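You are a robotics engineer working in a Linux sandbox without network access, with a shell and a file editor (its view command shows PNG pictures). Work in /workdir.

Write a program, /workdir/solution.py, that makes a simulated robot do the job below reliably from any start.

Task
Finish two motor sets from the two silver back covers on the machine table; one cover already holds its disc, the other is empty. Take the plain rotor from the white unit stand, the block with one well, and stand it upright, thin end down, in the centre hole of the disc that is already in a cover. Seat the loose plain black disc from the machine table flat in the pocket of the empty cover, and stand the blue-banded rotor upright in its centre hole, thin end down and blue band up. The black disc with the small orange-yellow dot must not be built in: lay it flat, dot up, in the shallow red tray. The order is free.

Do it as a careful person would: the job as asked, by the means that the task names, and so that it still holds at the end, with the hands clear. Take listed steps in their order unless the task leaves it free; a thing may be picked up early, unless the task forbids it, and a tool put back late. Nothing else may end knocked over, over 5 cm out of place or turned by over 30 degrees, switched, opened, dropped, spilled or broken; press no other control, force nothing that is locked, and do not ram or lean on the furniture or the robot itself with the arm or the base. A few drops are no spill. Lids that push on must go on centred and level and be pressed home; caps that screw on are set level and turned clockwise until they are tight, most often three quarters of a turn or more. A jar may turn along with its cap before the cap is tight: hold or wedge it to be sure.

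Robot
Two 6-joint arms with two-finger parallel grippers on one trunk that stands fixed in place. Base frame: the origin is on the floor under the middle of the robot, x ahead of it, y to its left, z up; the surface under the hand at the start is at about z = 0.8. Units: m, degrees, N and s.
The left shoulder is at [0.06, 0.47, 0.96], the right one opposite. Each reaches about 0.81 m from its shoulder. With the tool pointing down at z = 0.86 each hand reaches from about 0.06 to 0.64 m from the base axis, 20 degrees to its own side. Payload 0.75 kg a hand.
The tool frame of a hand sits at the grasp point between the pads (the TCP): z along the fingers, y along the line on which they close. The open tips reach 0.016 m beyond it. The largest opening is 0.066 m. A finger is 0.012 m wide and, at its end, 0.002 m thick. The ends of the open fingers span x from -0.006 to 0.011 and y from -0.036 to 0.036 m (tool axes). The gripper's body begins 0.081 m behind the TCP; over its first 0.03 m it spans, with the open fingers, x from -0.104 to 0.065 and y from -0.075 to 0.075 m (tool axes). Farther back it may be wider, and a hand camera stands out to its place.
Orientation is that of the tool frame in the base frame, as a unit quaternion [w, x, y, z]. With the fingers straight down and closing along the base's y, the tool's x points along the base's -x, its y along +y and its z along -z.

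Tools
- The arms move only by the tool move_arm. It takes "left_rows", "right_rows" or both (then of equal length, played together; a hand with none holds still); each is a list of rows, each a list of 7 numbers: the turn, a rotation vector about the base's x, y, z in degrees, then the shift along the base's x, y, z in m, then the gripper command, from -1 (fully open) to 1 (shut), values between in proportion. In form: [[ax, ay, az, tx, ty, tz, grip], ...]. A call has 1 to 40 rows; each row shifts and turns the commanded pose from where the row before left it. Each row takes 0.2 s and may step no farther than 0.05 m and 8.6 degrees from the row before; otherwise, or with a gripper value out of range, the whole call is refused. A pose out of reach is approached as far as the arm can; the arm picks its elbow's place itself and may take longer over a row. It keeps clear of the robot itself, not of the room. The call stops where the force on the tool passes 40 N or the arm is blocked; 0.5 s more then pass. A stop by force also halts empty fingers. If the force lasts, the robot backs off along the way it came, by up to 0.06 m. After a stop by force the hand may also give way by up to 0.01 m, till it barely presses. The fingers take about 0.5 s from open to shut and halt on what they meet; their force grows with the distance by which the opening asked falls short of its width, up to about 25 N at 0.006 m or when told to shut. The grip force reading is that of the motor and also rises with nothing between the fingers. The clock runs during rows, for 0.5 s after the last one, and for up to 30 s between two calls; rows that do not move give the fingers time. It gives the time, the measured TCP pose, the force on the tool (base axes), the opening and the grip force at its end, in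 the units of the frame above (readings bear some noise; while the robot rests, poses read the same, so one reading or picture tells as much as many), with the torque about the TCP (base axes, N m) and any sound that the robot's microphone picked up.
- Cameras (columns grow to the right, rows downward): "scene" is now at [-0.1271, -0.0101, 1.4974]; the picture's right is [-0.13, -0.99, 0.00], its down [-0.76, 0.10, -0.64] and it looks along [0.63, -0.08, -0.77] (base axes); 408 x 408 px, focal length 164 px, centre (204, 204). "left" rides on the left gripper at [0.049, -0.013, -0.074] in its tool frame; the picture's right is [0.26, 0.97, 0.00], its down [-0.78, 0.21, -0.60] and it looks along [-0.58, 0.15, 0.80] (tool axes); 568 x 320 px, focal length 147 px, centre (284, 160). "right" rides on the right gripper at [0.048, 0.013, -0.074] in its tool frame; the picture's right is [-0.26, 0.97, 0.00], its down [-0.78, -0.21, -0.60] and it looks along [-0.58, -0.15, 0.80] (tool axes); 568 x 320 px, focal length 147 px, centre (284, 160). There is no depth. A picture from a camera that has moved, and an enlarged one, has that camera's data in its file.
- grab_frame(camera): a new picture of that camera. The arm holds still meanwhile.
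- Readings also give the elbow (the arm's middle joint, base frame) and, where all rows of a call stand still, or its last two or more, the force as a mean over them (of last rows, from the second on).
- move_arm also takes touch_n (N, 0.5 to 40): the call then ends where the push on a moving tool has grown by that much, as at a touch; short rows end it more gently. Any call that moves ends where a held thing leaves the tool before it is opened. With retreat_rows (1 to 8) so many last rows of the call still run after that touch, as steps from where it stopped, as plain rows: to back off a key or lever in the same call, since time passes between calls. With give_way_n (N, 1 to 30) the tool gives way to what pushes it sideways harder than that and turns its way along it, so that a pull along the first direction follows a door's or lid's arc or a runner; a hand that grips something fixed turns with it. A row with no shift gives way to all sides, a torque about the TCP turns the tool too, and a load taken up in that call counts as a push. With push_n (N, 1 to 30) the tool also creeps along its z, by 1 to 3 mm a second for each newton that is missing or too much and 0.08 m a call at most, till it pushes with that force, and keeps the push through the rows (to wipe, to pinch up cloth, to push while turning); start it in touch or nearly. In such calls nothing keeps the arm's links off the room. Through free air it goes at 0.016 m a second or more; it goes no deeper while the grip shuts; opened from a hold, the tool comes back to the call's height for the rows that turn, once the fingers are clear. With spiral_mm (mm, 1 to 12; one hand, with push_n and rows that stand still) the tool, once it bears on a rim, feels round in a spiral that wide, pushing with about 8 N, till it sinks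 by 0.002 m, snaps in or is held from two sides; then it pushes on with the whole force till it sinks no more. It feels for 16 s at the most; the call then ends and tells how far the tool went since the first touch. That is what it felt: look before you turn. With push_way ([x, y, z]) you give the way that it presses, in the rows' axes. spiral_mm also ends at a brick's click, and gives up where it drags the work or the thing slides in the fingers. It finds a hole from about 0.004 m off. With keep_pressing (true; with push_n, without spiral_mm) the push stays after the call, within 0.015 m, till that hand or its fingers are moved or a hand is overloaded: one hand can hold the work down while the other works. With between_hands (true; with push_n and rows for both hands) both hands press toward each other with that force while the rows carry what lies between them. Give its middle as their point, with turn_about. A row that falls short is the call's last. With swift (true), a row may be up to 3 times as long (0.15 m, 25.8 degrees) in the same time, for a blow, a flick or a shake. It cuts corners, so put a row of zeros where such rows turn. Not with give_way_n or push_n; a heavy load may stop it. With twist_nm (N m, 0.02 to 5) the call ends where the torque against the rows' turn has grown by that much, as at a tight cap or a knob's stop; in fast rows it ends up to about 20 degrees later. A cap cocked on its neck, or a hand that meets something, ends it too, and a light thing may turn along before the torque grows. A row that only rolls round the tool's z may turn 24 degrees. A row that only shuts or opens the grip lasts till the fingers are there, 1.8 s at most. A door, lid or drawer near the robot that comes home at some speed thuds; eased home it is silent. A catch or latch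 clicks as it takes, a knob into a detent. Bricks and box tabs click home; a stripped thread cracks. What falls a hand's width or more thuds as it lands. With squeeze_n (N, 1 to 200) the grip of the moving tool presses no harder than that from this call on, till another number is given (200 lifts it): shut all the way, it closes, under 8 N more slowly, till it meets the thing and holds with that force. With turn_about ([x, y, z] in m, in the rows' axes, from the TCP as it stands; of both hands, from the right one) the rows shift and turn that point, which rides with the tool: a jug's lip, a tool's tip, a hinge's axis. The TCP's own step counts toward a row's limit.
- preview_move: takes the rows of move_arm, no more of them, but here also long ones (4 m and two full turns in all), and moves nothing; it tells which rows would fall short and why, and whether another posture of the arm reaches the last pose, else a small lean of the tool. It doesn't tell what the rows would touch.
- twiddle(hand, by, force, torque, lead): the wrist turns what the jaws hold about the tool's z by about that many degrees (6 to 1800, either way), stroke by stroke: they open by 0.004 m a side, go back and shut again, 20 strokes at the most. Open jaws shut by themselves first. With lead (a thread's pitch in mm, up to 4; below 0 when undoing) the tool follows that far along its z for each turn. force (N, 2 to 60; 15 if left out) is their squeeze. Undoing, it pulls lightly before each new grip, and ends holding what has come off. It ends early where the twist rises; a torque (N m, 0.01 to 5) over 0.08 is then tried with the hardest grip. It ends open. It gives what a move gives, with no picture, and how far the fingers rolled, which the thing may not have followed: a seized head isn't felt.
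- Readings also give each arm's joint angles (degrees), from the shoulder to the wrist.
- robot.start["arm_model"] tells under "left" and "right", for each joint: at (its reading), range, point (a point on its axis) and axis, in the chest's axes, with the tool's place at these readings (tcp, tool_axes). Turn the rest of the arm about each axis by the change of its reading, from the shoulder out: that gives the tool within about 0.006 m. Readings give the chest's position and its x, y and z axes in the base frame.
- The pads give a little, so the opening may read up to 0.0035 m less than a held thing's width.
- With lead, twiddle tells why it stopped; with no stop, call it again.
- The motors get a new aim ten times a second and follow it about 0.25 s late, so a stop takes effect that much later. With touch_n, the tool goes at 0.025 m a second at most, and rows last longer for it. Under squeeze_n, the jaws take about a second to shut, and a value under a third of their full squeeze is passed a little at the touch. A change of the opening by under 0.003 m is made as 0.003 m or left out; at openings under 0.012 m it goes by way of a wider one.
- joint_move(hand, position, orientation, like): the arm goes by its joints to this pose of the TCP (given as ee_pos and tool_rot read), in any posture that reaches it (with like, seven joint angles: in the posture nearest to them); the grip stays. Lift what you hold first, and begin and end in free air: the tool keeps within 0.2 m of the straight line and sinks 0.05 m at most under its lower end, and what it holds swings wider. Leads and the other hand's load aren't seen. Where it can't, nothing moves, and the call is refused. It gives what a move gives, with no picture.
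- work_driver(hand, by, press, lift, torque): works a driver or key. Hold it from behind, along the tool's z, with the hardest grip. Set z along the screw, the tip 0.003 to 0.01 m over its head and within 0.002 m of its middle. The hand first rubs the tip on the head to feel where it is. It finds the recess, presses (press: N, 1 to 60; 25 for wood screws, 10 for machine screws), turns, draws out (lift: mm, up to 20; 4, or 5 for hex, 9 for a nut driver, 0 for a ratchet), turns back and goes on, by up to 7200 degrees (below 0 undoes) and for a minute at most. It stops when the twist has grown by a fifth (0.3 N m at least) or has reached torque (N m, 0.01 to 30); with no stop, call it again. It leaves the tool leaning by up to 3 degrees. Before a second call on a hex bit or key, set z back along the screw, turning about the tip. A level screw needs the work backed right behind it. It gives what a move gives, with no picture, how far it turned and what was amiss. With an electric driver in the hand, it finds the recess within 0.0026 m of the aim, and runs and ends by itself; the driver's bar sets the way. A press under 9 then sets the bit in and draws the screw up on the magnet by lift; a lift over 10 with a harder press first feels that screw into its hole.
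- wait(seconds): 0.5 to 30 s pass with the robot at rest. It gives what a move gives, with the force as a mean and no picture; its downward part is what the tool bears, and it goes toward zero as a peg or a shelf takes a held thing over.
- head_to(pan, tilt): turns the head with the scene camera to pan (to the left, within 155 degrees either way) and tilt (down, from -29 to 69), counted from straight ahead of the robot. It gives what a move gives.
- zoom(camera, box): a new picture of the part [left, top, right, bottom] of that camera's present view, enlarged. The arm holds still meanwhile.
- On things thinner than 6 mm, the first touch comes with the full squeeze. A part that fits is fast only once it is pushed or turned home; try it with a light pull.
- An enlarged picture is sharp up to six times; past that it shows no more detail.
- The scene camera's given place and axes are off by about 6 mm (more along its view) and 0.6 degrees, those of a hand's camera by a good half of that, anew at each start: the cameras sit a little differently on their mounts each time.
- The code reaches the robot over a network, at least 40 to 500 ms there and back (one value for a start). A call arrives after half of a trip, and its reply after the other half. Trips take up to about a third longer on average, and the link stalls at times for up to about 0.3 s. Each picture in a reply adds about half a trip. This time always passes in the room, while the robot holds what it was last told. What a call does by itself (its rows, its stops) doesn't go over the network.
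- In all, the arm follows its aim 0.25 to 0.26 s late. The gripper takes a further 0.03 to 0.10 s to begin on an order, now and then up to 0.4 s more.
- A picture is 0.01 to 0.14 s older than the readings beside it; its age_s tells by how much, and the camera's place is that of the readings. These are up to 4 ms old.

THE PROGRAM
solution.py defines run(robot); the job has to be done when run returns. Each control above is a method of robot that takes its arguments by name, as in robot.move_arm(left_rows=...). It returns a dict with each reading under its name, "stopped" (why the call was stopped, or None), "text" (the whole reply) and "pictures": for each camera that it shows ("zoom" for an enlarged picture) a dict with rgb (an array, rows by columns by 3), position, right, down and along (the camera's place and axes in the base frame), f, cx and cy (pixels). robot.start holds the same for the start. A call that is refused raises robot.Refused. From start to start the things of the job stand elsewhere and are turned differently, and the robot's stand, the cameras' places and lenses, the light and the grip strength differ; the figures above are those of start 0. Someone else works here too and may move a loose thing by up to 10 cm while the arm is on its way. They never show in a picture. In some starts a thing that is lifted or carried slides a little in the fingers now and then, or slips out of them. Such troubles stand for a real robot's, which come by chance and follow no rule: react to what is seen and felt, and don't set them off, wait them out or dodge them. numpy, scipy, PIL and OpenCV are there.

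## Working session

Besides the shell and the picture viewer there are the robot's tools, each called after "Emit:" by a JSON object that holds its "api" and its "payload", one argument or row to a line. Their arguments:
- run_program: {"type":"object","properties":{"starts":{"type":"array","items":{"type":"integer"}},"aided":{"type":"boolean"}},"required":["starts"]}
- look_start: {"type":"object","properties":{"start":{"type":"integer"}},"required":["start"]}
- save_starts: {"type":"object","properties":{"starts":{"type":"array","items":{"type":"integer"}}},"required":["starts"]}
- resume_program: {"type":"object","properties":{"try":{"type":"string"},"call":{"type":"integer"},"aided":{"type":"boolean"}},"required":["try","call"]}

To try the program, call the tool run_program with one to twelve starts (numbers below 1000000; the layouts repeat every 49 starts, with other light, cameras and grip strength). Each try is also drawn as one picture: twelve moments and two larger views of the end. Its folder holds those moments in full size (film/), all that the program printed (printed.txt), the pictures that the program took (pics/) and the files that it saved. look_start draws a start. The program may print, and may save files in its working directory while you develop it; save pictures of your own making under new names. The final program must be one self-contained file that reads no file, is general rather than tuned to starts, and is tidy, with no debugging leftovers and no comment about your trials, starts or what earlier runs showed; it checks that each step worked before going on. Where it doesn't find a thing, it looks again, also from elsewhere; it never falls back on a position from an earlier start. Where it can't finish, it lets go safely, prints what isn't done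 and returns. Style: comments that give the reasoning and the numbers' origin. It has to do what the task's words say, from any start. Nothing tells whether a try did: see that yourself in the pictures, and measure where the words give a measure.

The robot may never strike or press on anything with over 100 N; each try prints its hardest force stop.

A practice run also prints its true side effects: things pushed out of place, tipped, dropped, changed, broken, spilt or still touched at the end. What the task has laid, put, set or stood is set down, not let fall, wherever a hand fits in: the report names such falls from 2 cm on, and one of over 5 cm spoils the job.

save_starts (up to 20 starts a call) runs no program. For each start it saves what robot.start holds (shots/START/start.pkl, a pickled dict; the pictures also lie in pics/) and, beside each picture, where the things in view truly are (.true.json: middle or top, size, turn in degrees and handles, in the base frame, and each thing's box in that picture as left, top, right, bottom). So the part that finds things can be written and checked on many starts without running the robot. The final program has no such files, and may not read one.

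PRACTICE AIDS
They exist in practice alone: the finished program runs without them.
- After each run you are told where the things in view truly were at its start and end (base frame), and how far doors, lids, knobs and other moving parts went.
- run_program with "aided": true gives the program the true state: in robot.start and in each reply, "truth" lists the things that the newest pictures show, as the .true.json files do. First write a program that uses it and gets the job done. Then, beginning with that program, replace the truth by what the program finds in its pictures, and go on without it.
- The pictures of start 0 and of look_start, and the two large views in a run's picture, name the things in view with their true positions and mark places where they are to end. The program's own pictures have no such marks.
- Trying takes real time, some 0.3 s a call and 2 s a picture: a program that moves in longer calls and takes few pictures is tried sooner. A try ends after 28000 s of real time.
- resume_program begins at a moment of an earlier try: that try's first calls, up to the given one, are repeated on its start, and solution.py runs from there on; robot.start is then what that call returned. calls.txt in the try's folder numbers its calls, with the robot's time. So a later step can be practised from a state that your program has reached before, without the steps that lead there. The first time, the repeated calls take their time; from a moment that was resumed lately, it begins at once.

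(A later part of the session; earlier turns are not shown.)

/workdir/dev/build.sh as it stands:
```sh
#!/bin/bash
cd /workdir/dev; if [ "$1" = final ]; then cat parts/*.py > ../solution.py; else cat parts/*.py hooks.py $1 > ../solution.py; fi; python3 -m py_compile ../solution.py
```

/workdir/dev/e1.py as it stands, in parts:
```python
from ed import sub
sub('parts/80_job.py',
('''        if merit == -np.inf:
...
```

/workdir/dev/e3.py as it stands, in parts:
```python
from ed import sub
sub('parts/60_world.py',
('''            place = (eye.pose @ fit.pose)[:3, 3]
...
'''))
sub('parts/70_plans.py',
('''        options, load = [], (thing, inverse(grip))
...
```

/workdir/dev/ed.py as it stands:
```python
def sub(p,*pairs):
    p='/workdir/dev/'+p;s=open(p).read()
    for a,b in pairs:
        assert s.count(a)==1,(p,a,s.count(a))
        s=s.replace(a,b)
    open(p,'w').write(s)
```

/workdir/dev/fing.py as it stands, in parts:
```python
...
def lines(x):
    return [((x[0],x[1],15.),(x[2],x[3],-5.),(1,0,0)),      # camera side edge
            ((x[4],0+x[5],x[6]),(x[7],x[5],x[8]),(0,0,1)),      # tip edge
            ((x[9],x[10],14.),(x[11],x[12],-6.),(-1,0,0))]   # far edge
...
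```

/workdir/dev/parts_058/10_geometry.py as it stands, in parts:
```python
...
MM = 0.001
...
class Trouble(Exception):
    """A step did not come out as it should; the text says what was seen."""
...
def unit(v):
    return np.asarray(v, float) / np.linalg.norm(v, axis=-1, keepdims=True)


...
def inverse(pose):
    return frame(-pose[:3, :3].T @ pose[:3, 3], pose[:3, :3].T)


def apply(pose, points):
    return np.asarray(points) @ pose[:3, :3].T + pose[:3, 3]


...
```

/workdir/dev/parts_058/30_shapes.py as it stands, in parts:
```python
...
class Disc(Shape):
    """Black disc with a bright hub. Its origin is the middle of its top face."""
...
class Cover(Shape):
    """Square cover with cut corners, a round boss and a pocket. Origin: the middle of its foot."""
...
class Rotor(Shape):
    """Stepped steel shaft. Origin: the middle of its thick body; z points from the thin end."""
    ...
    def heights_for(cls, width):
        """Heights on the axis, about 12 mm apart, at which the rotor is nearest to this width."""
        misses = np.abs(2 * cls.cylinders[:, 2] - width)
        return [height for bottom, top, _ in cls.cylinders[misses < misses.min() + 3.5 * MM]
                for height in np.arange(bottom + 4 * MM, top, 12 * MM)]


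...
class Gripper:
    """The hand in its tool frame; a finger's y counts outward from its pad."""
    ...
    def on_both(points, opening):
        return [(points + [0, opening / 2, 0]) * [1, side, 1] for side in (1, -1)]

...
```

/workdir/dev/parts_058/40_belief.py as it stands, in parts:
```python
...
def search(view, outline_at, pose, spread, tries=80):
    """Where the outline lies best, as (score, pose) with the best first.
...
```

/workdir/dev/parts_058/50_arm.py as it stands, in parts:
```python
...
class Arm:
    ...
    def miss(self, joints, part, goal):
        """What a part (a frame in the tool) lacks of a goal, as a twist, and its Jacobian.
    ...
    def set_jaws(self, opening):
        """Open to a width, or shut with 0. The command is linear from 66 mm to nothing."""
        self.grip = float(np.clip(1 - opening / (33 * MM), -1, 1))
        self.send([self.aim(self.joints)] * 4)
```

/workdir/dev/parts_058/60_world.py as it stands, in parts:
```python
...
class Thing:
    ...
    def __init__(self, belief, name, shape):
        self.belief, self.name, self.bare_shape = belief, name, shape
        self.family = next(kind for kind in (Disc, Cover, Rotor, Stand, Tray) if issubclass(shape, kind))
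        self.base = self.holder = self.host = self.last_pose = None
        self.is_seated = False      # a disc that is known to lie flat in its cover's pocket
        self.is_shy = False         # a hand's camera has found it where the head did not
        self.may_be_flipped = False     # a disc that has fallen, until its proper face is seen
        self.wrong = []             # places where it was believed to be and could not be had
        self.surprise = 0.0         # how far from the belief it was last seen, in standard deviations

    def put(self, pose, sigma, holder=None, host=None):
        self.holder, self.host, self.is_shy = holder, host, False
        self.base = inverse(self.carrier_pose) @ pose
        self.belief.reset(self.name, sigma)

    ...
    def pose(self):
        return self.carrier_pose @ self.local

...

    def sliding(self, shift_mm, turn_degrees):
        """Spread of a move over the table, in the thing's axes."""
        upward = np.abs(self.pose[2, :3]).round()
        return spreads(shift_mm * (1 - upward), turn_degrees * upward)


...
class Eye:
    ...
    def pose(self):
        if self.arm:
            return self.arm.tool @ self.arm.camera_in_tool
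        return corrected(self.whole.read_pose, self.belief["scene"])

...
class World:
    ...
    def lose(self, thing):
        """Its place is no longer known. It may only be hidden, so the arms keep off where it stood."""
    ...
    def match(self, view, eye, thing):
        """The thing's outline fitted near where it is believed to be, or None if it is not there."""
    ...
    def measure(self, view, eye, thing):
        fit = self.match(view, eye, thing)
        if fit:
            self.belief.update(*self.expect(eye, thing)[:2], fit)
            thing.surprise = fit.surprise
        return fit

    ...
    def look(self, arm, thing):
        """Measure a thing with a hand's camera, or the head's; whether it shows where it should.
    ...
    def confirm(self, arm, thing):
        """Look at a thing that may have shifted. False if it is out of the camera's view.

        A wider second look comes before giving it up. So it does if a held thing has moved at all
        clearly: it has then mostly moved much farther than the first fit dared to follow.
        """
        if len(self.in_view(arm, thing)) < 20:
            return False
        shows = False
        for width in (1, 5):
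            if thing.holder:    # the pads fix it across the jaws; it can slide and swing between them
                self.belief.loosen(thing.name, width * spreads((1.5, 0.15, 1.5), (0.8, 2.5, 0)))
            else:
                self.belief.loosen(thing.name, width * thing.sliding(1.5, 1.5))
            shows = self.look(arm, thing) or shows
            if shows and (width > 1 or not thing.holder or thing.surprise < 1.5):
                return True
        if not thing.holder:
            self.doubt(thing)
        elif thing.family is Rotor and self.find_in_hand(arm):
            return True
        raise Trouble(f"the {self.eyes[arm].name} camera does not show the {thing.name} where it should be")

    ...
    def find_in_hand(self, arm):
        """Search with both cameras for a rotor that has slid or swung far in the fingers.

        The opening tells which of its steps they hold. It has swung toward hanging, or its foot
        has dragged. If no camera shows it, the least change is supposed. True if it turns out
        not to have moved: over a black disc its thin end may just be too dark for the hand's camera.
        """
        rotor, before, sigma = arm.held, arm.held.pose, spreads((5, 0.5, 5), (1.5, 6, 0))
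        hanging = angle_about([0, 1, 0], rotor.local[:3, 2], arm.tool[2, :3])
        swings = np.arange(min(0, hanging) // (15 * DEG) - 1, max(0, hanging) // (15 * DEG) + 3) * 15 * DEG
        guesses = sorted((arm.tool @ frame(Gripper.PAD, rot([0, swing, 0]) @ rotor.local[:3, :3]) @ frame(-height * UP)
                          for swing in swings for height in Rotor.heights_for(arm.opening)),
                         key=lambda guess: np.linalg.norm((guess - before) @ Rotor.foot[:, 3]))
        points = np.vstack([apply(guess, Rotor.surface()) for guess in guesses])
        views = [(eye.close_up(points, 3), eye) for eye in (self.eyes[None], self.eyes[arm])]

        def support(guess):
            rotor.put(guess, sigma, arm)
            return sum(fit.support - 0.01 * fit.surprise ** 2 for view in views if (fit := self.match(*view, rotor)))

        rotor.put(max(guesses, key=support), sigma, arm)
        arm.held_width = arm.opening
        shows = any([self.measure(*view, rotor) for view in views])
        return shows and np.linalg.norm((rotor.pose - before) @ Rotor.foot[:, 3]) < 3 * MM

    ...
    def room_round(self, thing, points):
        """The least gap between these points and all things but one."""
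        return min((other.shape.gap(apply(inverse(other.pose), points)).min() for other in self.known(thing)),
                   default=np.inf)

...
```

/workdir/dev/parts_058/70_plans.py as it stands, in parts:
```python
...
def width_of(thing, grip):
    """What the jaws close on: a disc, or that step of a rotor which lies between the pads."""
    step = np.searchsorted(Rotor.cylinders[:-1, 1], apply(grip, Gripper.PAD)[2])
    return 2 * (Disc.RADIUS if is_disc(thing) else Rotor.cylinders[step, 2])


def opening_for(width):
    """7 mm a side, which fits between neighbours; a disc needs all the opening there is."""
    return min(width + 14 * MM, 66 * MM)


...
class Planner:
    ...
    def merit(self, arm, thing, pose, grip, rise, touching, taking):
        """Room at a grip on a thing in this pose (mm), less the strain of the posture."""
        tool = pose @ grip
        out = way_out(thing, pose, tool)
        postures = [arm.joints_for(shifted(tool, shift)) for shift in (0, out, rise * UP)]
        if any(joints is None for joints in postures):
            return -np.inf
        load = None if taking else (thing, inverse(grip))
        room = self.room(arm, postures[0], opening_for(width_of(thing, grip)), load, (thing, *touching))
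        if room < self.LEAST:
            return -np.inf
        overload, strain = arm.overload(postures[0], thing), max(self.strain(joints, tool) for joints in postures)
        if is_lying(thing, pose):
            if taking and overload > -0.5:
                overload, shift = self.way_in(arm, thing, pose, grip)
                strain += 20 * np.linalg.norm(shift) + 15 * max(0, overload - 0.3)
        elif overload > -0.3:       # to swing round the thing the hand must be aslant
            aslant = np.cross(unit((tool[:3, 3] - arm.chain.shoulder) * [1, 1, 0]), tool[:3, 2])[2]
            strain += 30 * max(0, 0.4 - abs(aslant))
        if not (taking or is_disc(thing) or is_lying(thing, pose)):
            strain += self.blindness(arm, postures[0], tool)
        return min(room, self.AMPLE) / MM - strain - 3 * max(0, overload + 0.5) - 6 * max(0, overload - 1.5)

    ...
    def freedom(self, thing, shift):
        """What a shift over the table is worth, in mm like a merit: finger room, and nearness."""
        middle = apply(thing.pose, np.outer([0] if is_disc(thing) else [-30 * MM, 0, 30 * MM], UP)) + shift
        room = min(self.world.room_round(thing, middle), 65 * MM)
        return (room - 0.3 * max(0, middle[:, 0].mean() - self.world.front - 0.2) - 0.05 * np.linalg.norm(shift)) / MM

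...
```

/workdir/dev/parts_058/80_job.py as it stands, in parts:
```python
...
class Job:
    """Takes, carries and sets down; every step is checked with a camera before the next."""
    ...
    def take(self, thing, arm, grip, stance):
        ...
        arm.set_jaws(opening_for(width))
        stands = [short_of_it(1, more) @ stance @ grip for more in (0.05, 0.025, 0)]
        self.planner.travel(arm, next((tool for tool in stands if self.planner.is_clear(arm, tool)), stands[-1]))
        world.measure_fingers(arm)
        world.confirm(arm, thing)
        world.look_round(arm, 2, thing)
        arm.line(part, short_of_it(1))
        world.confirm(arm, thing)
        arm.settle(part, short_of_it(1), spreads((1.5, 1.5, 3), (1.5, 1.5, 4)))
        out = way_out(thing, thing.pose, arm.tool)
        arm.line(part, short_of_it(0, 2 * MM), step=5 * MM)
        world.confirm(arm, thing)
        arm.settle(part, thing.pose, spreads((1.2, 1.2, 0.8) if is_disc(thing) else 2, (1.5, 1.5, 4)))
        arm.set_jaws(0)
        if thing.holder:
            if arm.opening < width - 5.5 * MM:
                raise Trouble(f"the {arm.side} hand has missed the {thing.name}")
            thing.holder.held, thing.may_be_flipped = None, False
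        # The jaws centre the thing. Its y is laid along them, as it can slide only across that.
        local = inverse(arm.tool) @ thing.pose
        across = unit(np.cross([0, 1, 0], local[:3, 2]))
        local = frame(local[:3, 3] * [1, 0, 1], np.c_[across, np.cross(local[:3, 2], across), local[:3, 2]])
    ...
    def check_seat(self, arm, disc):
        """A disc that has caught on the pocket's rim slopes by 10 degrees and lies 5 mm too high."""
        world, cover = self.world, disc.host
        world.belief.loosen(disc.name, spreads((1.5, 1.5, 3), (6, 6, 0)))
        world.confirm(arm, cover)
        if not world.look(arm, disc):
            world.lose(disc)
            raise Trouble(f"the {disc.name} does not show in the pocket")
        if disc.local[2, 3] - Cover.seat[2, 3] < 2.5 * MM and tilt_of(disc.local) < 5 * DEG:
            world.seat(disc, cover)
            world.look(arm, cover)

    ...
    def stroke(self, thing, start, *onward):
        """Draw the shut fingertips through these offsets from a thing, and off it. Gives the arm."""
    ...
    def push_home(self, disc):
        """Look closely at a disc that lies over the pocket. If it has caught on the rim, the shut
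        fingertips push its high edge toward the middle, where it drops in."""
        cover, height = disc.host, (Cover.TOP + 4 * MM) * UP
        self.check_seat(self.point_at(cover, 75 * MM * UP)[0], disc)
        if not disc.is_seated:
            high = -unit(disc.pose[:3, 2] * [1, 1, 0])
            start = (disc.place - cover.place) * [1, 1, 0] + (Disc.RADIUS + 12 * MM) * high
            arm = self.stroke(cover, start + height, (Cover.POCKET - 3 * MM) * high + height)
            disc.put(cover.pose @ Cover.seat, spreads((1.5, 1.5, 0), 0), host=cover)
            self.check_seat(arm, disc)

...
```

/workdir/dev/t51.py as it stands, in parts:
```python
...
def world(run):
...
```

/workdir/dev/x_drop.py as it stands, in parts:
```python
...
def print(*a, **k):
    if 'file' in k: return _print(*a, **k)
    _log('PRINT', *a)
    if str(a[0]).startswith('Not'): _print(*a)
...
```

View /tmp/m.png

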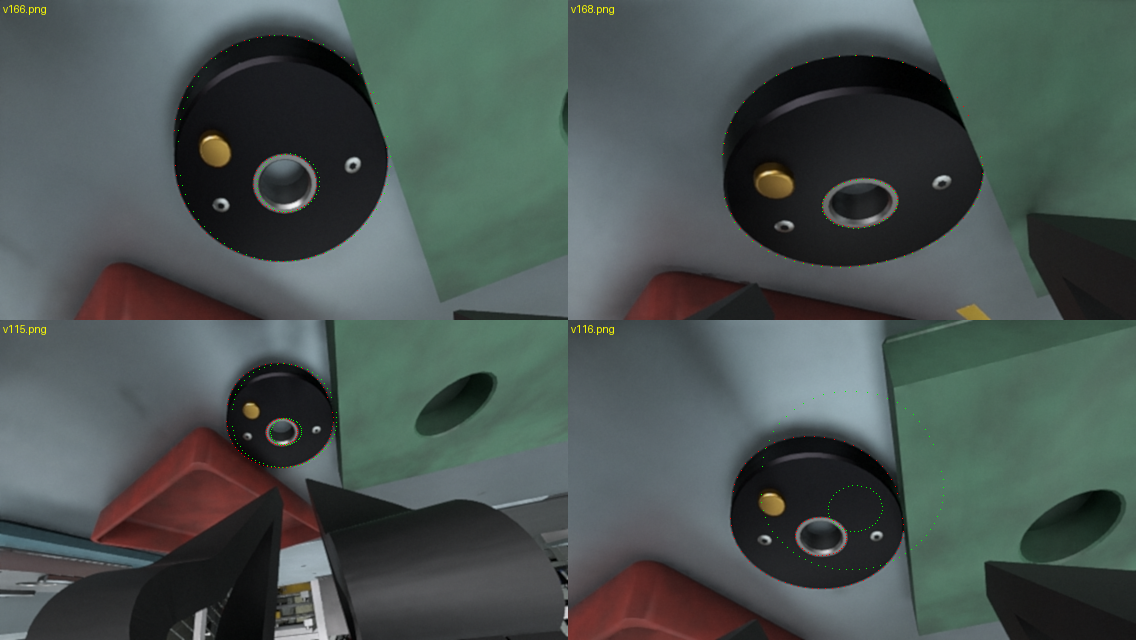

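```bash
cd /workdir/dev; cat parts/30_shapes.py; sed -n 1,45p parts/10_geometry.py
```

```text
# ---------------------------------------------------------------- shapes
# The parts' sizes were measured on enlarged pictures. An outline is a table with one row per
# edge point: place (3), tangent (3), direction in which the look grows (3), look (1).

def edge_rows(points, tangents, outward, look):
    rows = np.empty((len(points), 10))
    rows[:, :3], rows[:, 3:6], rows[:, 6:9], rows[:, 9] = points, tangents, outward, look
    return rows


def ring(radius, height, count, look, sign=1):
    outward = circle(count)
    tangents = outward[:, [1, 0, 2]] * [-1, 1, 0]
    return edge_rows(radius * outward + height * UP, tangents, sign * outward, look)


def segment(start, end, count, outward, look):
    points = start + (np.arange(count)[:, None] + 0.5) / count * (end - start)
    return edge_rows(points, unit(end - start), outward, look)


def prism_rim(corners, height, look):
    """Top rim of an upright prism, its corners given counterclockwise; a point every 7 mm."""
    corners = np.c_[corners, np.full(len(corners), height)]
    return np.vstack([segment(a, b, round(np.linalg.norm(b - a) / (7 * MM)), unit(np.cross(b - a, UP)), look)
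                      for a, b in zip(corners, np.roll(corners, -1, 0))])


def lifted(rows, height):
    return rows + height * np.eye(10)[2]


def facing(rim, eye):
    """Which rows of an upright wall's rim lie on the side toward the eye."""
    return ((eye - rim[:, :3])[:, :2] * rim[:, 6:8]).sum(1) > 0


def wall_outline(rim, depth, eye):
    """Outline of an upright body from its top rim: the near side shows the foot instead."""
    rim = rim.copy()
    rim[facing(rim, eye), 2] -= depth
    return rim


def rectangle(half_x, half_y):
    return np.array([[half_x, half_y], [-half_x, half_y], [-half_x, -half_y], [half_x, -half_y]])


def patch(radii, height):
    """Points on level rings, where a colour is looked for."""
    return np.vstack([radius * MM * circle(60) + height * UP for radius in radii])


def behind(cylinders, points, eye):
    """Which points are hidden from the eye by coaxial cylinders (bottom, top, radius)."""
    ray = eye - points + 1e-9
    a, b = (ray[:, :2] ** 2).sum(1), (ray[:, :2] * points[:, :2]).sum(1)
    hidden = np.zeros(len(points), bool)
    for bottom, top, radius in cylinders:
        slack = 0.2 * MM        # so that a body does not hide its own outline
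        square = b ** 2 - a * ((points[:, :2] ** 2).sum(1) - (radius - slack) ** 2)
        root = np.sqrt(np.maximum(square, 0))
        ends = (np.array([[bottom + slack], [top - slack]]) - points[:, 2]) / ray[:, 2]
        enter = np.maximum(np.maximum((-b - root) / a, ends.min(0)), 0)
        hidden |= (square > 0) & (enter < np.minimum(np.minimum((root - b) / a, ends.max(0)), 1))
    return hidden


def gap_from(*beyond):
    """Distance from a body, given how far points lie beyond its bounds; negative inside."""
    beyond = np.column_stack(beyond)
    return np.linalg.norm(np.maximum(beyond, 0), axis=1) + np.minimum(beyond.max(1), 0)


class Shape:
    """cylinders hide what is behind them; colour is found at the points of spots; misfit is the
    share by which a fitted outline may be off in size.

    A search tries the turns in yaws, up to the angle after which the shape repeats, and ends at
    a support of sure. It slides one outline over a whole cell of the table; the taller the shape,
    the smaller the cell has to be for top and foot to stay within 1 mm of their places.
    """

    cylinders, colour, spots, misfit = [], None, None, 0.003
    yaws, sure, cell = [0.0], 0.58, 0.12

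    @classmethod
    def bare(cls, rows, pose, screens=()):
        """The rows that a camera sees past the shape itself and past screens (pose, cylinders)."""
        eye = inverse(pose)[:3, 3]
        for into, cylinders in [(np.eye(4), cls.cylinders), *screens]:
            rows = rows[~behind(cylinders, apply(into, rows[:, :3]), apply(into, eye))]
        return rows

    @classmethod
    def edges(cls, pose, screens=()):
        return cls.bare(cls.outline(inverse(pose)[:3, 3]), pose, screens)

    @classmethod
    def has_colour(cls, view, pose, screens=()):
        return not cls.colour or view.share(cls.colour, apply(pose, cls.bare(cls.spots, pose, screens))) > 0.4

    @classmethod
    def gap(cls, points):
        radii, z = np.hypot(points[:, 0], points[:, 1]), points[:, 2]
        return np.min([gap_from(radii - radius, np.maximum(bottom - z, z - top))
                       for bottom, top, radius in cls.cylinders], 0)

    @classmethod
    def surface(cls):
        """Points that stand for the shape when it is carried."""
        return np.vstack([radius * circle(12) + z * UP for *ends, radius in cls.cylinders for z in ends])


class Disc(Shape):
    """Black disc with a bright hub. Its origin is the middle of its top face."""

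    RADIUS, THICKNESS, HUB, MASS = 29.5 * MM, 9 * MM, 9 * MM, 0.15
    cylinders = [(-THICKNESS, 0, RADIUS)]
    colour, spots, sure = "black", patch(range(12, 28, 2), 0), 0.8
    rim, hub = ring(RADIUS, 0, 64, BRIGHTER), ring(HUB, 0, 40, BRIGHTER, -1)
    resting, underside = frame((0, 0, TABLE_Z + THICKNESS)), frame(-THICKNESS * UP, rot([np.pi, 0, 0]))

    @classmethod
    def outline(cls, eye):
        return np.vstack([wall_outline(cls.rim, cls.THICKNESS, eye), cls.hub])

    @classmethod
    def has_dot(cls, view, pose):
        return view.share("yellow", apply(pose, cls.spots)) > 0.006     # it is a fiftieth of the face


class SeatedDisc(Disc):
    """In a pocket's shade the black rim does not show; the hub does."""

    @classmethod
    def outline(cls, eye):
        return cls.hub


class Cover(Shape):
    """Square cover with cut corners, a round boss and a pocket. Origin: the middle of its foot."""

    HALF, CORNER, PLATE, TOP = 40 * MM, 26.1 * MM, 20 * MM, 24 * MM
    FLOOR, POCKET, MOUTH = 13 * MM, 31.5 * MM, 32.7 * MM
    yaws, cell, resting = np.arange(0, 90, 10) * DEG, 0.06, frame((0, 0, TABLE_Z))
    rim = prism_rim([(HALF, CORNER), (CORNER, HALF), (-CORNER, HALF), (-HALF, CORNER), (-HALF, -CORNER),
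                     (-CORNER, -HALF), (CORNER, -HALF), (HALF, -CORNER)], PLATE, ANY_EDGE)
    mouth = ring(MOUTH, TOP, 32, ANY_EDGE)
    seat = frame((0, 0, FLOOR + Disc.THICKNESS))

    @classmethod
    def outline(cls, eye):
        return np.vstack([wall_outline(cls.rim, cls.PLATE, eye), cls.mouth])

    @classmethod
    def gap(cls, points):
        across = np.abs(points[:, :2])
        corner = (across.sum(1) - cls.HALF - cls.CORNER) / np.sqrt(2)
        return gap_from(np.maximum(across.max(1) - cls.HALF, corner), points[:, 2] - cls.TOP)


class FullCover(Cover):
    """With a disc in it, whose hub shows even where glare hides the cover's edges."""

    colour, spots = Disc.colour, apply(Cover.seat, Disc.spots)

    @classmethod
    def outline(cls, eye):
        return np.vstack([super().outline(eye), lifted(Disc.hub, cls.seat[2, 3])])


class EmptyCover(Cover):
    """The bearing on the pocket's floor is matt: hole, light ring, dark seal, light ring."""

    bearing = np.vstack([ring(radius * MM, Cover.FLOOR, 24, BRIGHTER, sign)
                         for radius, sign in ((6.8, 1), (9.2, -1), (11.9, 1))])

    @classmethod
    def outline(cls, eye):
        points = cls.bearing[:, :3]
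        at_mouth = points + (eye - points) * (cls.TOP - cls.FLOOR) / (eye[2] - cls.FLOOR)
        return np.vstack([super().outline(eye), cls.bearing[np.hypot(*at_mouth[:, :2].T) < cls.POCKET]])


class Rotor(Shape):
    """Stepped steel shaft. Origin: the middle of its thick body; z points from the thin end."""

    FOOT, RADIUS, MASS = -67 * MM, 20 * MM, 0.65
    cylinders = (np.array([(0, 24, 6), (24, 30, 8.5), (30, 36, 12), (36, 98, 20), (98, 104, 11),
                           (104, 160, 9.5)]) * MM + [FOOT, FOOT, 0])
    yaws, resting = np.arange(0, 360, 5) * DEG, frame((0, 0, TABLE_Z + RADIUS), rot([0, np.pi / 2, 0]))
    foot, on_foot = frame(FOOT * UP), frame(-FOOT * UP)     # the foot in the rotor's frame, and the reverse
    misfit = 0.03       # as the light falls, the end plates show one edge or the other
    # The chamfered foot, two steps, the body's ends and the chamfered top; the seams in the body.
    rims, seams = (np.vstack([ring(radius * MM, (height - 67) * MM, count, ANY_EDGE) for height, radius, count in rings])
                   for rings in ([(0, 5, 16), (24, 8.5, 12), (30, 12, 12), (36, 20, 24), (98, 20, 24), (160, 8.5, 12)],
                                 [(38.2, 20, 20), (67, 20, 24), (95.8, 20, 20)]))
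    flank = np.vstack([segment(np.array([radius, 0, bottom + MM]), np.array([radius, 0, top - MM]), count, UP, 0)
                       for (bottom, top, radius), count in zip(cylinders, (12, 2, 2, 18, 1, 12))])

    @classmethod
    def outline(cls, eye):
        radii, heights = cls.flank[:, :1], cls.flank[:, 2:3]
        grazing = np.arccos(np.minimum(radii / np.hypot(eye[0], eye[1]), 1))
        rows = [cls.rims, cls.seams] if np.linalg.norm(eye) < 0.25 else [cls.rims]      # too fine from afar
        for angles in (bearing(eye) - grazing, bearing(eye) + grazing):     # where the sight grazes it
            outward = np.c_[np.cos(angles), np.sin(angles), 0 * angles]
            rows.append(edge_rows(radii * outward + heights * UP, UP, outward, ANY_EDGE))
        return np.vstack(rows)

    @classmethod
    def heights_for(cls, width):
        """Heights on the axis, about 12 mm apart, at which the rotor is nearest to this width."""
        misses = np.abs(2 * cls.cylinders[:, 2] - width)
        return [height for bottom, top, _ in cls.cylinders[misses < misses.min() + 3.5 * MM]
                for height in np.arange(bottom + 4 * MM, top, 12 * MM)]


class BlueRotor(Rotor):
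    BAND = Rotor.FOOT + 108 * MM, Rotor.FOOT + 118.5 * MM
    colour, spots = "blue", patch([9.6], np.mean(BAND) + MM)
    band = np.vstack([ring(9.6 * MM, height, 24, BLUER) for height in BAND])
    band[:, 6:9] = np.repeat([UP, -UP], 24, 0)

    @classmethod
    def outline(cls, eye):
        return np.vstack([super().outline(eye), cls.band])


class Stand(Shape):
    """White block with the well in its middle. Origin: the middle of its foot."""

    HALF, TOP = 55 * MM, 68 * MM
    cylinders = [(0, TOP, HALF)]
    colour, spots = "bright", patch([35, 45], TOP)
    yaws, cell, resting = np.arange(0, 90, 6) * DEG, 0.04, frame((0, 0, TABLE_Z))
    rim = prism_rim(rectangle(HALF, HALF), TOP, ANY_EDGE)
    seat = frame((0, 0, TOP + 31 * MM))     # the rotor's body, 62 mm long, rests on the top

    @classmethod
    def outline(cls, eye):
        return np.vstack([wall_outline(cls.rim, cls.TOP, eye), cls.rim[facing(cls.rim, eye)]])

    @classmethod
    def gap(cls, points):
        return gap_from(np.abs(points[:, :2]) - cls.HALF, points[:, 2] - cls.TOP)


class FullStand(Stand):
    """With the rotor in it. Bare, it looks much like a machine's base, and glare hides its edges."""

    RISE = Stand.seat[2, 3]
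    cylinders = np.vstack([Stand.cylinders, Rotor.cylinders + [RISE, RISE, 0]])

    @classmethod
    def outline(cls, eye):
        return np.vstack([super().outline(eye), lifted(Rotor.outline(eye - cls.RISE * UP), cls.RISE)])


class Tray(Shape):
    """Shallow red tray. Origin: the middle of its foot."""

    HALF, TOP, FLOOR, WALL = np.array([78, 73]) * MM, 30 * MM, 4 * MM, 4 * MM
    colour, spots = "red", patch([20, 40, 60], 10 * MM)
    yaws, cell, resting = np.arange(0, 180, 10) * DEG, 0.06, frame((0, 0, TABLE_Z))
    rim = prism_rim(rectangle(*HALF), TOP, REDDER)
    rim = rim[(np.abs(rim[:, :2]) < HALF - 10 * MM).any(1)]     # the corners are round

    @classmethod
    def outline(cls, eye):
        return wall_outline(cls.rim, cls.TOP, eye) * ([1] * 6 + [-1] * 3 + [1])

    @classmethod
    def holds(cls, pose):
        """Whether a disc at this pose is in the tray. Beside it, it would be far farther out."""
        return (np.abs(pose[:2, 3]) < cls.HALF - Disc.RADIUS / 2).all() and pose[2, 3] < cls.TOP

    @classmethod
    def gap(cls, points):
        """From the wall, taken 10 mm thicker outward so that no finger seems to fit through it."""
        beyond = gap_from(np.abs(points[:, :2]) - cls.HALF)
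        return gap_from(np.maximum(beyond - 10 * MM, -beyond - cls.WALL), points[:, 2] - cls.TOP)


class Gripper:
    """The hand in its tool frame; a finger's y counts outward from its pad."""

    TIP, TIP_X = 15.5 * MM, (-4 * MM, 6.4 * MM)
    POINT = frame((np.mean(TIP_X), 0, TIP))     # the end of the shut fingers
    PAD = 3 * MM * UP                           # where a rotor's axis passes between them
    # The three straight edges of a fingertip that the hand's camera sees, and their outsides.
    EDGES = np.array([[(6.44, 2.09, 15), (10.34, 10.77, -5), (1, 0, 0)],
                      [(5, 0, 15.42), (-2.5, 0, 15.5), (0, -0.5, 1)],
                      [(-3.96, 0.11, 14), (-11.4, 2.14, -6), (-1, -0.5, 0)]]) * MM
    TAPER = np.array([[(-4, 0, 15.5), (-4, 2, 15.5), (6.4, 2, 15.5), (6.4, 0, 15.5)],
                      [(-27, 4, -55), (-27, 30, -55), (20, 31, -55), (20, 4, -55)]]) * MM
    # With its bow and its slide, this is what a finger hides from the camera.
    HULL = np.vstack([*TAPER, np.array([(20, 41, -41), (22, 50, -66), (-27, 0, -80)]) * MM])
    # Spheres of 12 mm that fill the body, the bracket behind it and the camera.
    BODY = np.array([(*point, 12) for point in itertools.chain(
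        itertools.product((-23, 0, 23), range(-63, 64, 21), (-87, -105, -122)),
        itertools.product((-92, -70, -48), (-18, 0, 18), (-97, -122)),
        itertools.product((40, 54), (-15, 0, 15), (-78, -95)))]) * MM

    @staticmethod
    def on_both(points, opening):
        return [(points + [0, opening / 2, 0]) * [1, side, 1] for side in (1, -1)]

    @classmethod
    def outline(cls, opening):
        return np.vstack([segment(*(line + [0, opening / 2, 0]) * [1, side, 1], 10, outward * [1, side, 1], BRIGHTER)
                          for side in (1, -1) for line, outward in zip(cls.EDGES[:, :2], cls.EDGES[:, 2])])

    @classmethod
    def fingers(cls, opening):
        """Points along the fingers' edges."""
        shares = np.array([0, 0.06, 0.12, 0.2, 0.3, 0.4, 0.55, 0.7, 0.85, 1])[:, None, None]
        corners = cls.TAPER[0] + shares * (cls.TAPER[1] - cls.TAPER[0])
        points = np.concatenate([corners, (corners + np.roll(corners, 1, 1)) / 2]).reshape(-1, 3)
        return np.vstack(cls.on_both(points, opening))


"""Finish two motor sets: a disc and an upright rotor in each cover, the dotted disc in the tray.

A rotor's foot finds its hole only from 1.5 mm off, while the arms read wrong by millimetres and
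degrees and have no usable force sense. So the job is done by sight:

* Each part has a model outline, which is fitted to the edges of enlarged pictures.
* One Kalman filter holds the parts' poses together with the errors of the arms and the cameras.
  What is held and where it is to go are seen in the same picture, so these errors cancel.
* Hand, grip and way are chosen by the room that they leave and by what the shoulder can lift.
* Each step is checked. After any trouble the table is surveyed again and the job goes on from
  what is seen there; a disc that has fallen face down is turned over from hand to hand.
* The job ends when a last look from the head shows everything in place.

Lengths are in metres and angles in radians; a pose is a 4 x 4 matrix, and a twist is a shift
followed by a rotation vector.
"""

import collections
import contextlib
import functools
import itertools

import cv2
import numpy as np
from scipy.spatial.transform import Rotation

MM = 0.001
DEG = np.pi / 180
UP = np.array([0.0, 0.0, 1.0])
TABLE_Z = 0.8           # as the task gives it; the filter refines it


class Trouble(Exception):
    """A step did not come out as it should; the text says what was seen."""


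# ---------------------------------------------------------------- geometry

def rot(vector):
    """Rotation matrix of a rotation vector."""
    return cv2.Rodrigues(np.asarray(vector, float))[0]


def rotvec(matrix):
    """Rotation vector of a rotation matrix (the direct form is exact for small turns)."""
```

```bash
cd /workdir/dev; cat > t91.py <<'E'
# height missed at the end of the approach in take(), just before the jaws shut
import glob,re,numpy as np
rows=[]
for f in sorted(glob.glob('../runs/0[45]*/log.txt')):
    L=open(f).read().splitlines(); cur=None
    for i,l in enumerate(L):
        if ' TAKE ' in l: cur=l.split('TAKE ')[1]; lines=[]; last=None
        if cur and re.search(r' (line|edge) miss',l):
            m=np.array(re.search(r'miss \[([^\]]*)\]',l)[1].split(),float); last=m
            if 'line miss' in l: lines.append(m)
        if cur and ' jaws 0 ' in l:
            if len(lines)>=2: rows.append((lines[1][2],np.linalg.norm(lines[1][:3]),last[2],np.linalg.norm(last[:3]),cur,f[8:20],l.split()[1],l.split()[-1]))
            cur=None
a=np.array([r[:4] for r in rows]); print(len(a)); print(np.percentile(a,[0,1,50,90,99,100],axis=0).round(1))
for r in sorted(rows,key=lambda r:-r[2])[:14]: print(np.round(r[:4],1),*r[4:])
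print()
for r in sorted(rows,key=lambda r:-r[0])[:14]: print(np.round(r[:4],1),*r[4:])
E
python3 t91.py
```

```text
601
[[-4.8  0.2 -3.8  0.1]
 [-3.7  0.3 -2.6  0.2]
 [-0.4  1.4  0.1  1. ]
 [ 1.   2.8  0.9  1.9]
 [ 6.2  6.3  2.3  4.1]
 [16.9 17.8 18.7 19.7]]
[16.9 17.8 18.7 19.4] dotted disc right lean 35 059_start201 c385 0.0
[16.7 17.6 18.4 19.7] dotted disc right lean 35 059_start201 c355 0.0
[14.2 14.9 12.3 13.9] dotted disc right lean 35 059_start201 c409 0.0
[13.8 14.3 11.5 12.6] dotted disc right lean 35 059_start201 c437 0.0
[6.2 6.3 6.1 7.1] plain disc right lean 15 048_start0/l c323 0.0
[0.4 1.1 5.7 6.3] dotted disc right lean 35 046_start80/ c123 0.0
[1.7 1.7 2.3 2.5] dotted disc right lean 35 047_start111 c103 59.2
[0.2 0.9 2.  2.1] blue-banded rotor right lean 60 044_start88/ c124 39.3
[0.4 0.7 1.9 1.9] blue-banded rotor right lean 60 056_start183 c178 39.6
[-0.   0.4  1.8  2.3] blue-banded rotor right lean 55 046_start103 c149 39.3
[0.  0.2 1.8 1.8] blue-banded rotor right lean 60 050_start130 c144 39.2
[-0.1  0.3  1.7  1.9] plain rotor left lean 45 050_start130 c24 39.6
[-0.5  1.7  1.6  1.8] plain rotor left lean 50 046_start103 c25 39.6
[-0.5  1.6  1.6  2.1] plain rotor left lean 50 047_start109 c25 39.8

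[16.9 17.8 18.7 19.4] dotted disc right lean 35 059_start201 c385 0.0
[16.7 17.6 18.4 19.7] dotted disc right lean 35 059_start201 c355 0.0
[14.2 14.9 12.3 13.9] dotted disc right lean 35 059_start201 c409 0.0
[13.8 14.3 11.5 12.6] dotted disc right lean 35 059_start201 c437 0.0
[ 7.5  7.9 -1.5  2.1] blue-banded rotor right lean 60 052_start154 c131 39.4
[7.  7.4 0.9 1.5] blue-banded rotor right lean 60 058_start158 c132 39.2
[6.2 6.3 6.1 7.1] plain disc right lean 15 048_start0/l c323 0.0
[5.5 5.5 1.2 1.9] blue-banded rotor right lean 60 040_start56/ c181 39.3
[5.5 5.9 0.7 1.1] dotted disc right lean 25 053_start172 c124 59.3
[ 3.6  3.8 -0.7  1. ] dotted disc right lean 35 059_start200 c231 59.2
[ 3.1  3.5 -0.4  0.5] dotted disc right lean 25 052_start161 c100 58.6
[ 3.   3.1 -0.6  0.8] dotted disc right lean 15 044_start81/ c100 59.0
[2.9 3.  0.8 1.3] blue-banded rotor right lean 55 053_start173 c136 39.4
[2.8 3.1 0.9 2.1] plain rotor left lean 45 045_start98/ c249 39.6
```

```bash
cd /workdir/dev; grep -n "surprise" parts/*.py hooks.py x_*.py | grep -v "fit.surprise\|f.surprise" ; python3 - <<'E'
from ed import sub
sub('parts/60_world.py',
('''        self.surprise = 0.0         # how far from the belief it was last seen, in standard deviations
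''','''        self.bumps = []             # places beside it where a fingertip may have met something unknown
        self.fit = None             # how it was last seen
'''),
('''            thing.surprise = fit.surprise
''','''            thing.fit = fit
'''),
('or thing.surprise < 1.5','or thing.fit.surprise < 1.5'),
('''    def sliding(self, shift_mm, turn_degrees):''','''    def clearance(self, points):
        """The least level gap between these points and its bumps, each taken as 20 mm wide."""
        return min((np.hypot(*(points - bump)[:, :2].T).min() for bump in self.bumps), default=np.inf) - 10 * MM

    def sliding(self, shift_mm, turn_degrees):'''),
('''        has dragged. If no camera shows it, the least change is supposed. True if it turns out
        not to have moved: over a black disc its thin end may just be too dark for the hand's camera.
        """
''','''        has dragged. If no camera shows it, the least change is supposed, and rather down than up.
        True if it turns out not to have moved: over a black disc its thin end may just be too dark
        for the hand's camera.
        """
        def change(pose):
            shift = (pose - before) @ Rotor.foot[:, 3]
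            return np.linalg.norm(shift) + max(0, shift[2])

        def support(guess):
            rotor.put(guess, sigma, arm)
            return sum(fit.support - 0.01 * fit.surprise ** 2 for view in views if (fit := self.match(*view, rotor)))

'''),
('''                          for swing in swings for height in Rotor.heights_for(arm.opening)),
                         key=lambda guess: np.linalg.norm((guess - before) @ Rotor.foot[:, 3]))
''','''                          for swing in swings for height in Rotor.heights_for(arm.opening)), key=change)
'''),
('''
        def support(guess):
            rotor.put(guess, sigma, arm)
            return sum(fit.support - 0.01 * fit.surprise ** 2 for view in views if (fit := self.match(*view, rotor)))

        rotor.put(max''','''        rotor.put(max'''),
('return shows and np.linalg.norm((rotor.pose - before) @ Rotor.foot[:, 3]) < 3 * MM','return shows and change(rotor.pose) < 3.5 * MM'),
)
sub('parts/30_shapes.py',
('''    @classmethod
    def outline(cls, opening):''','''    @classmethod
    def tips(cls, opening):
        return np.array(cls.on_both(cls.POINT[:3, 3], opening))

    @classmethod
    def outline(cls, opening):'''))
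sub('parts/70_plans.py',
('''        load = None if taking else (thing, inverse(grip))
        room = self.room(arm, postures[0], opening_for(width_of(thing, grip)), load, (thing, *touching))
''','''        load, opening = None if taking else (thing, inverse(grip)), opening_for(width_of(thing, grip))
        room = self.room(arm, postures[0], opening, load, (thing, *touching))
        if taking:
            room = min(room, thing.clearance(apply(tool, Gripper.tips(opening))))
'''),
('room = min(self.world.room_round(thing, middle), 65 * MM)','room = min(self.world.room_round(thing, middle), thing.clearance(middle), 65 * MM)'))
sub('parts/80_job.py',
('''(1.5, 1.5, 4)))
        arm.set_jaws(0)
        if thing.holder:''','''(1.5, 1.5, 4)))
        if arm.miss(arm.joints, part, thing.pose)[0][2] < -5 * MM:     # more than friction leaves
            thing.bumps.extend(apply(arm.tool, Gripper.tips(arm.opening)))
            raise Trouble(f"the {arm.side} hand has come down on something beside the {thing.name}")
        arm.set_jaws(0)
        if thing.holder:'''),
('''        if not world.look(arm, disc):
            world.lose(disc)''','''        if not world.look(arm, disc) or disc.fit.support < 0.8:     # the bare bearing fits half of a hub
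            world.lose(disc)'''),
('''        """Look closely at a disc that lies over the pocket. If it has caught on the rim, the shut
        fingertips push its high edge toward the middle, where it drops in."""''',
'''        """Look closely at a disc that lies over the pocket. If it has caught on the rim, flat or
        sloping, the shut fingertips push that edge toward the middle, where it drops in."""'''),
('''            high = -unit(disc.pose[:3, 2] * [1, 1, 0])
            start = (disc.place - cover.place) * [1, 1, 0] + (Disc.RADIUS + 12 * MM) * high
            arm = self.stroke(cover, start + height, (Cover.POCKET - 3 * MM) * high + height)
''','''            offset = (disc.place - cover.place) * [1, 1, 0]
            outward = unit(offset - Disc.RADIUS * disc.pose[:3, 2] * [1, 1, 0])
            start = offset + (Disc.RADIUS + 12 * MM) * outward
            arm = self.stroke(cover, start + height, (Cover.POCKET - 3 * MM) * outward + height)
'''))
E
sed -n '/def find_in_hand/,/def look_round/p' parts/60_world.py; grep -hE "seat False" ../runs/05[0-8]*/log.txt | head; cat x_rim.py; cat x_resume2.py
```

```text
parts/60_world.py:294:            if shows and (width > 1 or not thing.holder or thing.surprise < 1.5):
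    def find_in_hand(self, arm):
        """Search with both cameras for a rotor that has slid or swung far in the fingers.

        The opening tells which of its steps they hold. It has swung toward hanging, or its foot
        has dragged. If no camera shows it, the least change is supposed, and rather down than up.
        True if it turns out not to have moved: over a black disc its thin end may just be too dark
        for the hand's camera.
        """
        def change(pose):
            shift = (pose - before) @ Rotor.foot[:, 3]
            return np.linalg.norm(shift) + max(0, shift[2])

        def support(guess):
            rotor.put(guess, sigma, arm)
            return sum(fit.support - 0.01 * fit.surprise ** 2 for view in views if (fit := self.match(*view, rotor)))

        rotor, before, sigma = arm.held, arm.held.pose, spreads((5, 0.5, 5), (1.5, 6, 0))
        hanging = angle_about([0, 1, 0], rotor.local[:3, 2], arm.tool[2, :3])
        swings = np.arange(min(0, hanging) // (15 * DEG) - 1, max(0, hanging) // (15 * DEG) + 3) * 15 * DEG
        guesses = sorted((arm.tool @ frame(Gripper.PAD, rot([0, swing, 0]) @ rotor.local[:3, :3]) @ frame(-height * UP)
                          for swing in swings for height in Rotor.heights_for(arm.opening)), key=change)
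        points = np.vstack([apply(guess, Rotor.surface()) for guess in guesses])
        views = [(eye.close_up(points, 3), eye) for eye in (self.eyes[None], self.eyes[arm])]
        rotor.put(max(guesses, key=support), sigma, arm)
        arm.held_width = arm.opening
        shows = any([self.measure(*view, rotor) for view in views])
        return shows and change(rotor.pose) < 3.5 * MM

    def look_round(self, arm, count, *left_out):
 164.0 c85  seat False [ 1.3 -0.7 29.2]
 167.5 c88  seat False [ 1.2 -0.7 29.4]
 179.6 c86  seat False [ 0.4 -0.6 28.3]
 182.8 c89  seat False [ 0.1 -0.3 29. ]
 164.6 c93  seat False [ 2.3  1.3 29.3]
 170.1 c96  seat False [ 2.3  1.4 29.5]
 179.5 c82  seat False [ 0.5 -0.3 28.3]
 183.0 c85  seat False [ 0.3 -0.4 29. ]
 142.7 c80  seat False [ 1.8 -0.9 28.2]
 145.0 c83  seat False [ 1.7 -0.7 28.5]


_lower = Job.lower_disc; _RIM = [1]
def _ld(self, arm, goal, play):
    if play < 1 and _RIM[0]:
        _RIM[0] -= 1; a = arm.robot.start['left_ee_pos'][0] * 1e4; off = 5 * MM * np.array([np.cos(a), np.sin(a), 0]); _log('RIM', off / MM)
        return _lower(self, arm, lambda h: shifted(goal(h), off), play)
    return _lower(self, arm, goal, play)
Job.lower_disc = _ld
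_wrap(Job, 'stroke', lambda s, r, *a: 'STROKED', lambda s, t, *a: 'STROKE %s' % (np.array(a) / MM).round().tolist())


_old = pickle.load(open('/workdir/runs/056_start183/start.pkl', 'rb'))
_Robot_init = _Robot.__init__
def _ri(s, r):
    _Robot_init(s, r); _STATE['now'] = r.start; s.start = _old
_Robot.__init__ = _ri
_Job_init = Job.__init__
def _ji(self, robot):
    _Job_init(self, robot); W = self.world; _STATE['last'] = _STATE['now']
    for arm in W.arms:
        arm.note(_STATE['now']); arm.take_over()
    W.stand.bare_shape = Stand; W.dotted_disc.may_be_flipped = True; W.plain_disc.is_seated = True; W.empty_cover.bare_shape = Cover
    W.filled_cover.last_pose = frame([.415, .18, 0]) @ Cover.resting; W.empty_cover.last_pose = frame([.431, -.178, 0]) @ Cover.resting
Job.__init__ = _ji
_wrap(Job, 'tow', lambda s, r, t: 'TOWED', lambda s, t: 'TOW')
_wrap(Job, 'stroke', lambda s, r, *a: 'STROKED', lambda s, t, *a: 'STROKE %s' % (np.array(a) / MM).round().tolist())
```

```bash
cd /workdir/dev; grep -E "find (filled|empty) cover" ../runs/059_start201/log.txt | cut -c1-140 | head -3; sed -e "s/056_start183/059_start201/; s/W.dotted_disc.may_be_flipped = True; //" -e "s/frame(\[.415, .18, 0\])/frame([.465, .18, 0])/; s/frame(\[.431, -.178, 0\])/frame([.517, -.155, 0])/" x_resume2.py > x_resume3.py; cat >> x_resume3.py <<'E'
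_ji2 = Job.__init__
def _ji3(self, robot):
    _ji2(self, robot); self.searches = 4
Job.__init__ = _ji3
E
sed -e 's/off = 5 \* MM/off = (17 + a % 12) * MM/' x_rim.py > x_top.py; ./build.sh x_resume3.py; sed -n '330,336p' ../runs/059_start201/calls.txt | cut -c1-120
```

```text
   8.1 c11  find filled cover FullCover err [-2.2 14.2  0. ] tilt 0.0/0 true [0.465, 0.18, 0.812]
   8.1 c11  find empty cover EmptyCover err [ 2.2 14.5 -0. ] tilt 0.0/0 true [0.52, -0.155, 0.812]
330 661.7 s zoom
331 662.0 s zoom
332 662.4 s zoom
333 662.8 s zoom
334 684.8 s move_arm
335 686.9 s move_arm
336 695.8 s move_arm
```

Emit:
{"api": "resume_program", "payload": {
  "try": "059_start201",
  "call": 334,
  "aided": true
}}

```text
start 201: the program ran to its end; ended at 901 s after 101 calls; force stops 1, the hardest at 40 N; side effects: spare rotor on the floor; spare rotor was dropped, not set down; picture: runs/060_start201/film.png
truly, at the start (base frame, m): rotor middle [0.527, 0.015, 0.912], turned -90.0 degrees; inertia disc bore top [0.465, 0.18, 0.798], turned -102.0 degrees; inertia disc middle [0.352, -0.256, 0.804], turned -44.0 degrees; back cover pocket top [0.52, -0.155, 0.813], turned 84.0 degrees; blue banded rotor middle [0.505, -0.302, 0.82], turned -90.0 degrees; inertia disc bore top [0.352, -0.256, 0.785], turned 139.0 degrees; test disc middle [0.419, -0.114, 0.806], turned -130.0 degrees; red reject tray top [0.72, -0.264, 0.803], turned 16.0 degrees; bench scale middle [0.46, -0.5, 0.809], turned -90.0 degrees; bench scale tare button middle [0.374, -0.555, 0.819], slid to -0.0 (shut 0.0, open 0.002); back cover middle [0.52, -0.155, 0.812], turned 86.0 degrees; arbor press ram middle [0.71, -0.5, 1.123], slid to 0.0 (shut 0.0, open 0.039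); gauge measure button middle [0.395, -0.718, 0.842], slid to -0.0 (shut 0.0, open 0.004); red reject tray middle [0.72, -0.264, 0.815], turned 16.0 degrees; top drawer middle [0.486, 0.576, 0.637], slid to 0.0 (shut 0.0, open 0.34); arbor press lever middle [0.716, -0.545, 1.228], turned to -0.0 degrees (shut 0.0, open 90.0)
truly, at the end (base frame, m): rotor middle [0.467, 0.179, 0.88], turned 117.0 degrees; inertia disc bore top [0.467, 0.179, 0.798], turned -102.0 degrees; inertia disc middle [0.519, -0.154, 0.817], turned -68.0 degrees; back cover pocket top [0.52, -0.155, 0.813], turned 84.0 degrees; inertia disc bore top [0.519, -0.154, 0.798], turned 115.0 degrees; test disc middle [0.699, -0.272, 0.81], turned -169.0 degrees; red reject tray top [0.721, -0.267, 0.803], turned 18.0 degrees; bench scale tare button middle [0.374, -0.555, 0.819], slid to -0.0 (shut 0.0, open 0.002); bench scale middle [0.46, -0.5, 0.809], turned -90.0 degrees; gauge measure button middle [0.395, -0.718, 0.842], slid to -0.0 (shut 0.0, open 0.004); inertia disc middle [0.467, 0.179, 0.817], turned -90.0 degrees; back cover middle [0.466, 0.18, 0.812], turned -90.0 degrees; arbor press ram middle [0.71, -0.5, 1.123], slid to 0.0 (shut 0.0, open 0.039); back cover middle [0.52, -0.155, 0.812], turned 86.0 degrees
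truly, parts that move: bench scale tare button slides from 0 (shut) to 2 (open) mm: -0 at the start, -0 to -0 on the way, -0 at the end; arbor press ram slides from 0 (shut) to 39 (open) mm: 0 at the start, 0 to 0 on the way, 0 at the end; gauge measure button slides from 0 (shut) to 4 (open) mm: -0 at the start, -0 to -0 on the way, -0 at the end; top drawer slides from 0 (shut) to 340 (open) mm: 0 at the start, 0 to 0 on the way, 0 at the end; arbor press lever turns from 0 (shut) to 90 (open) degrees: -0 at the start, -0 to -0 on the way, -0 at the end; gauge probe slides from 0 (shut) to 60 (open) mm: -0 at the start, -0 to -0 on the way, -0 at the end; red emergency stop slides from 0 (shut) to 8 (open) mm: 0 at the start, 0 to 0 on the way, 0 at the end; index button slides from 0 (shut) to 4 (open) mm: -0 at the start, -0 to -0 on the way, -0 at the end
the right arm stopped: stopped in row 4 (right hand): the force on the tool passed its limit at 40 N (the readings are from after the stop); the commanded pose is now the measured one
the right hand has come down on something beside the dotted disc
Not done: the blue-banded rotor is not seen in place in the plain disc.
```

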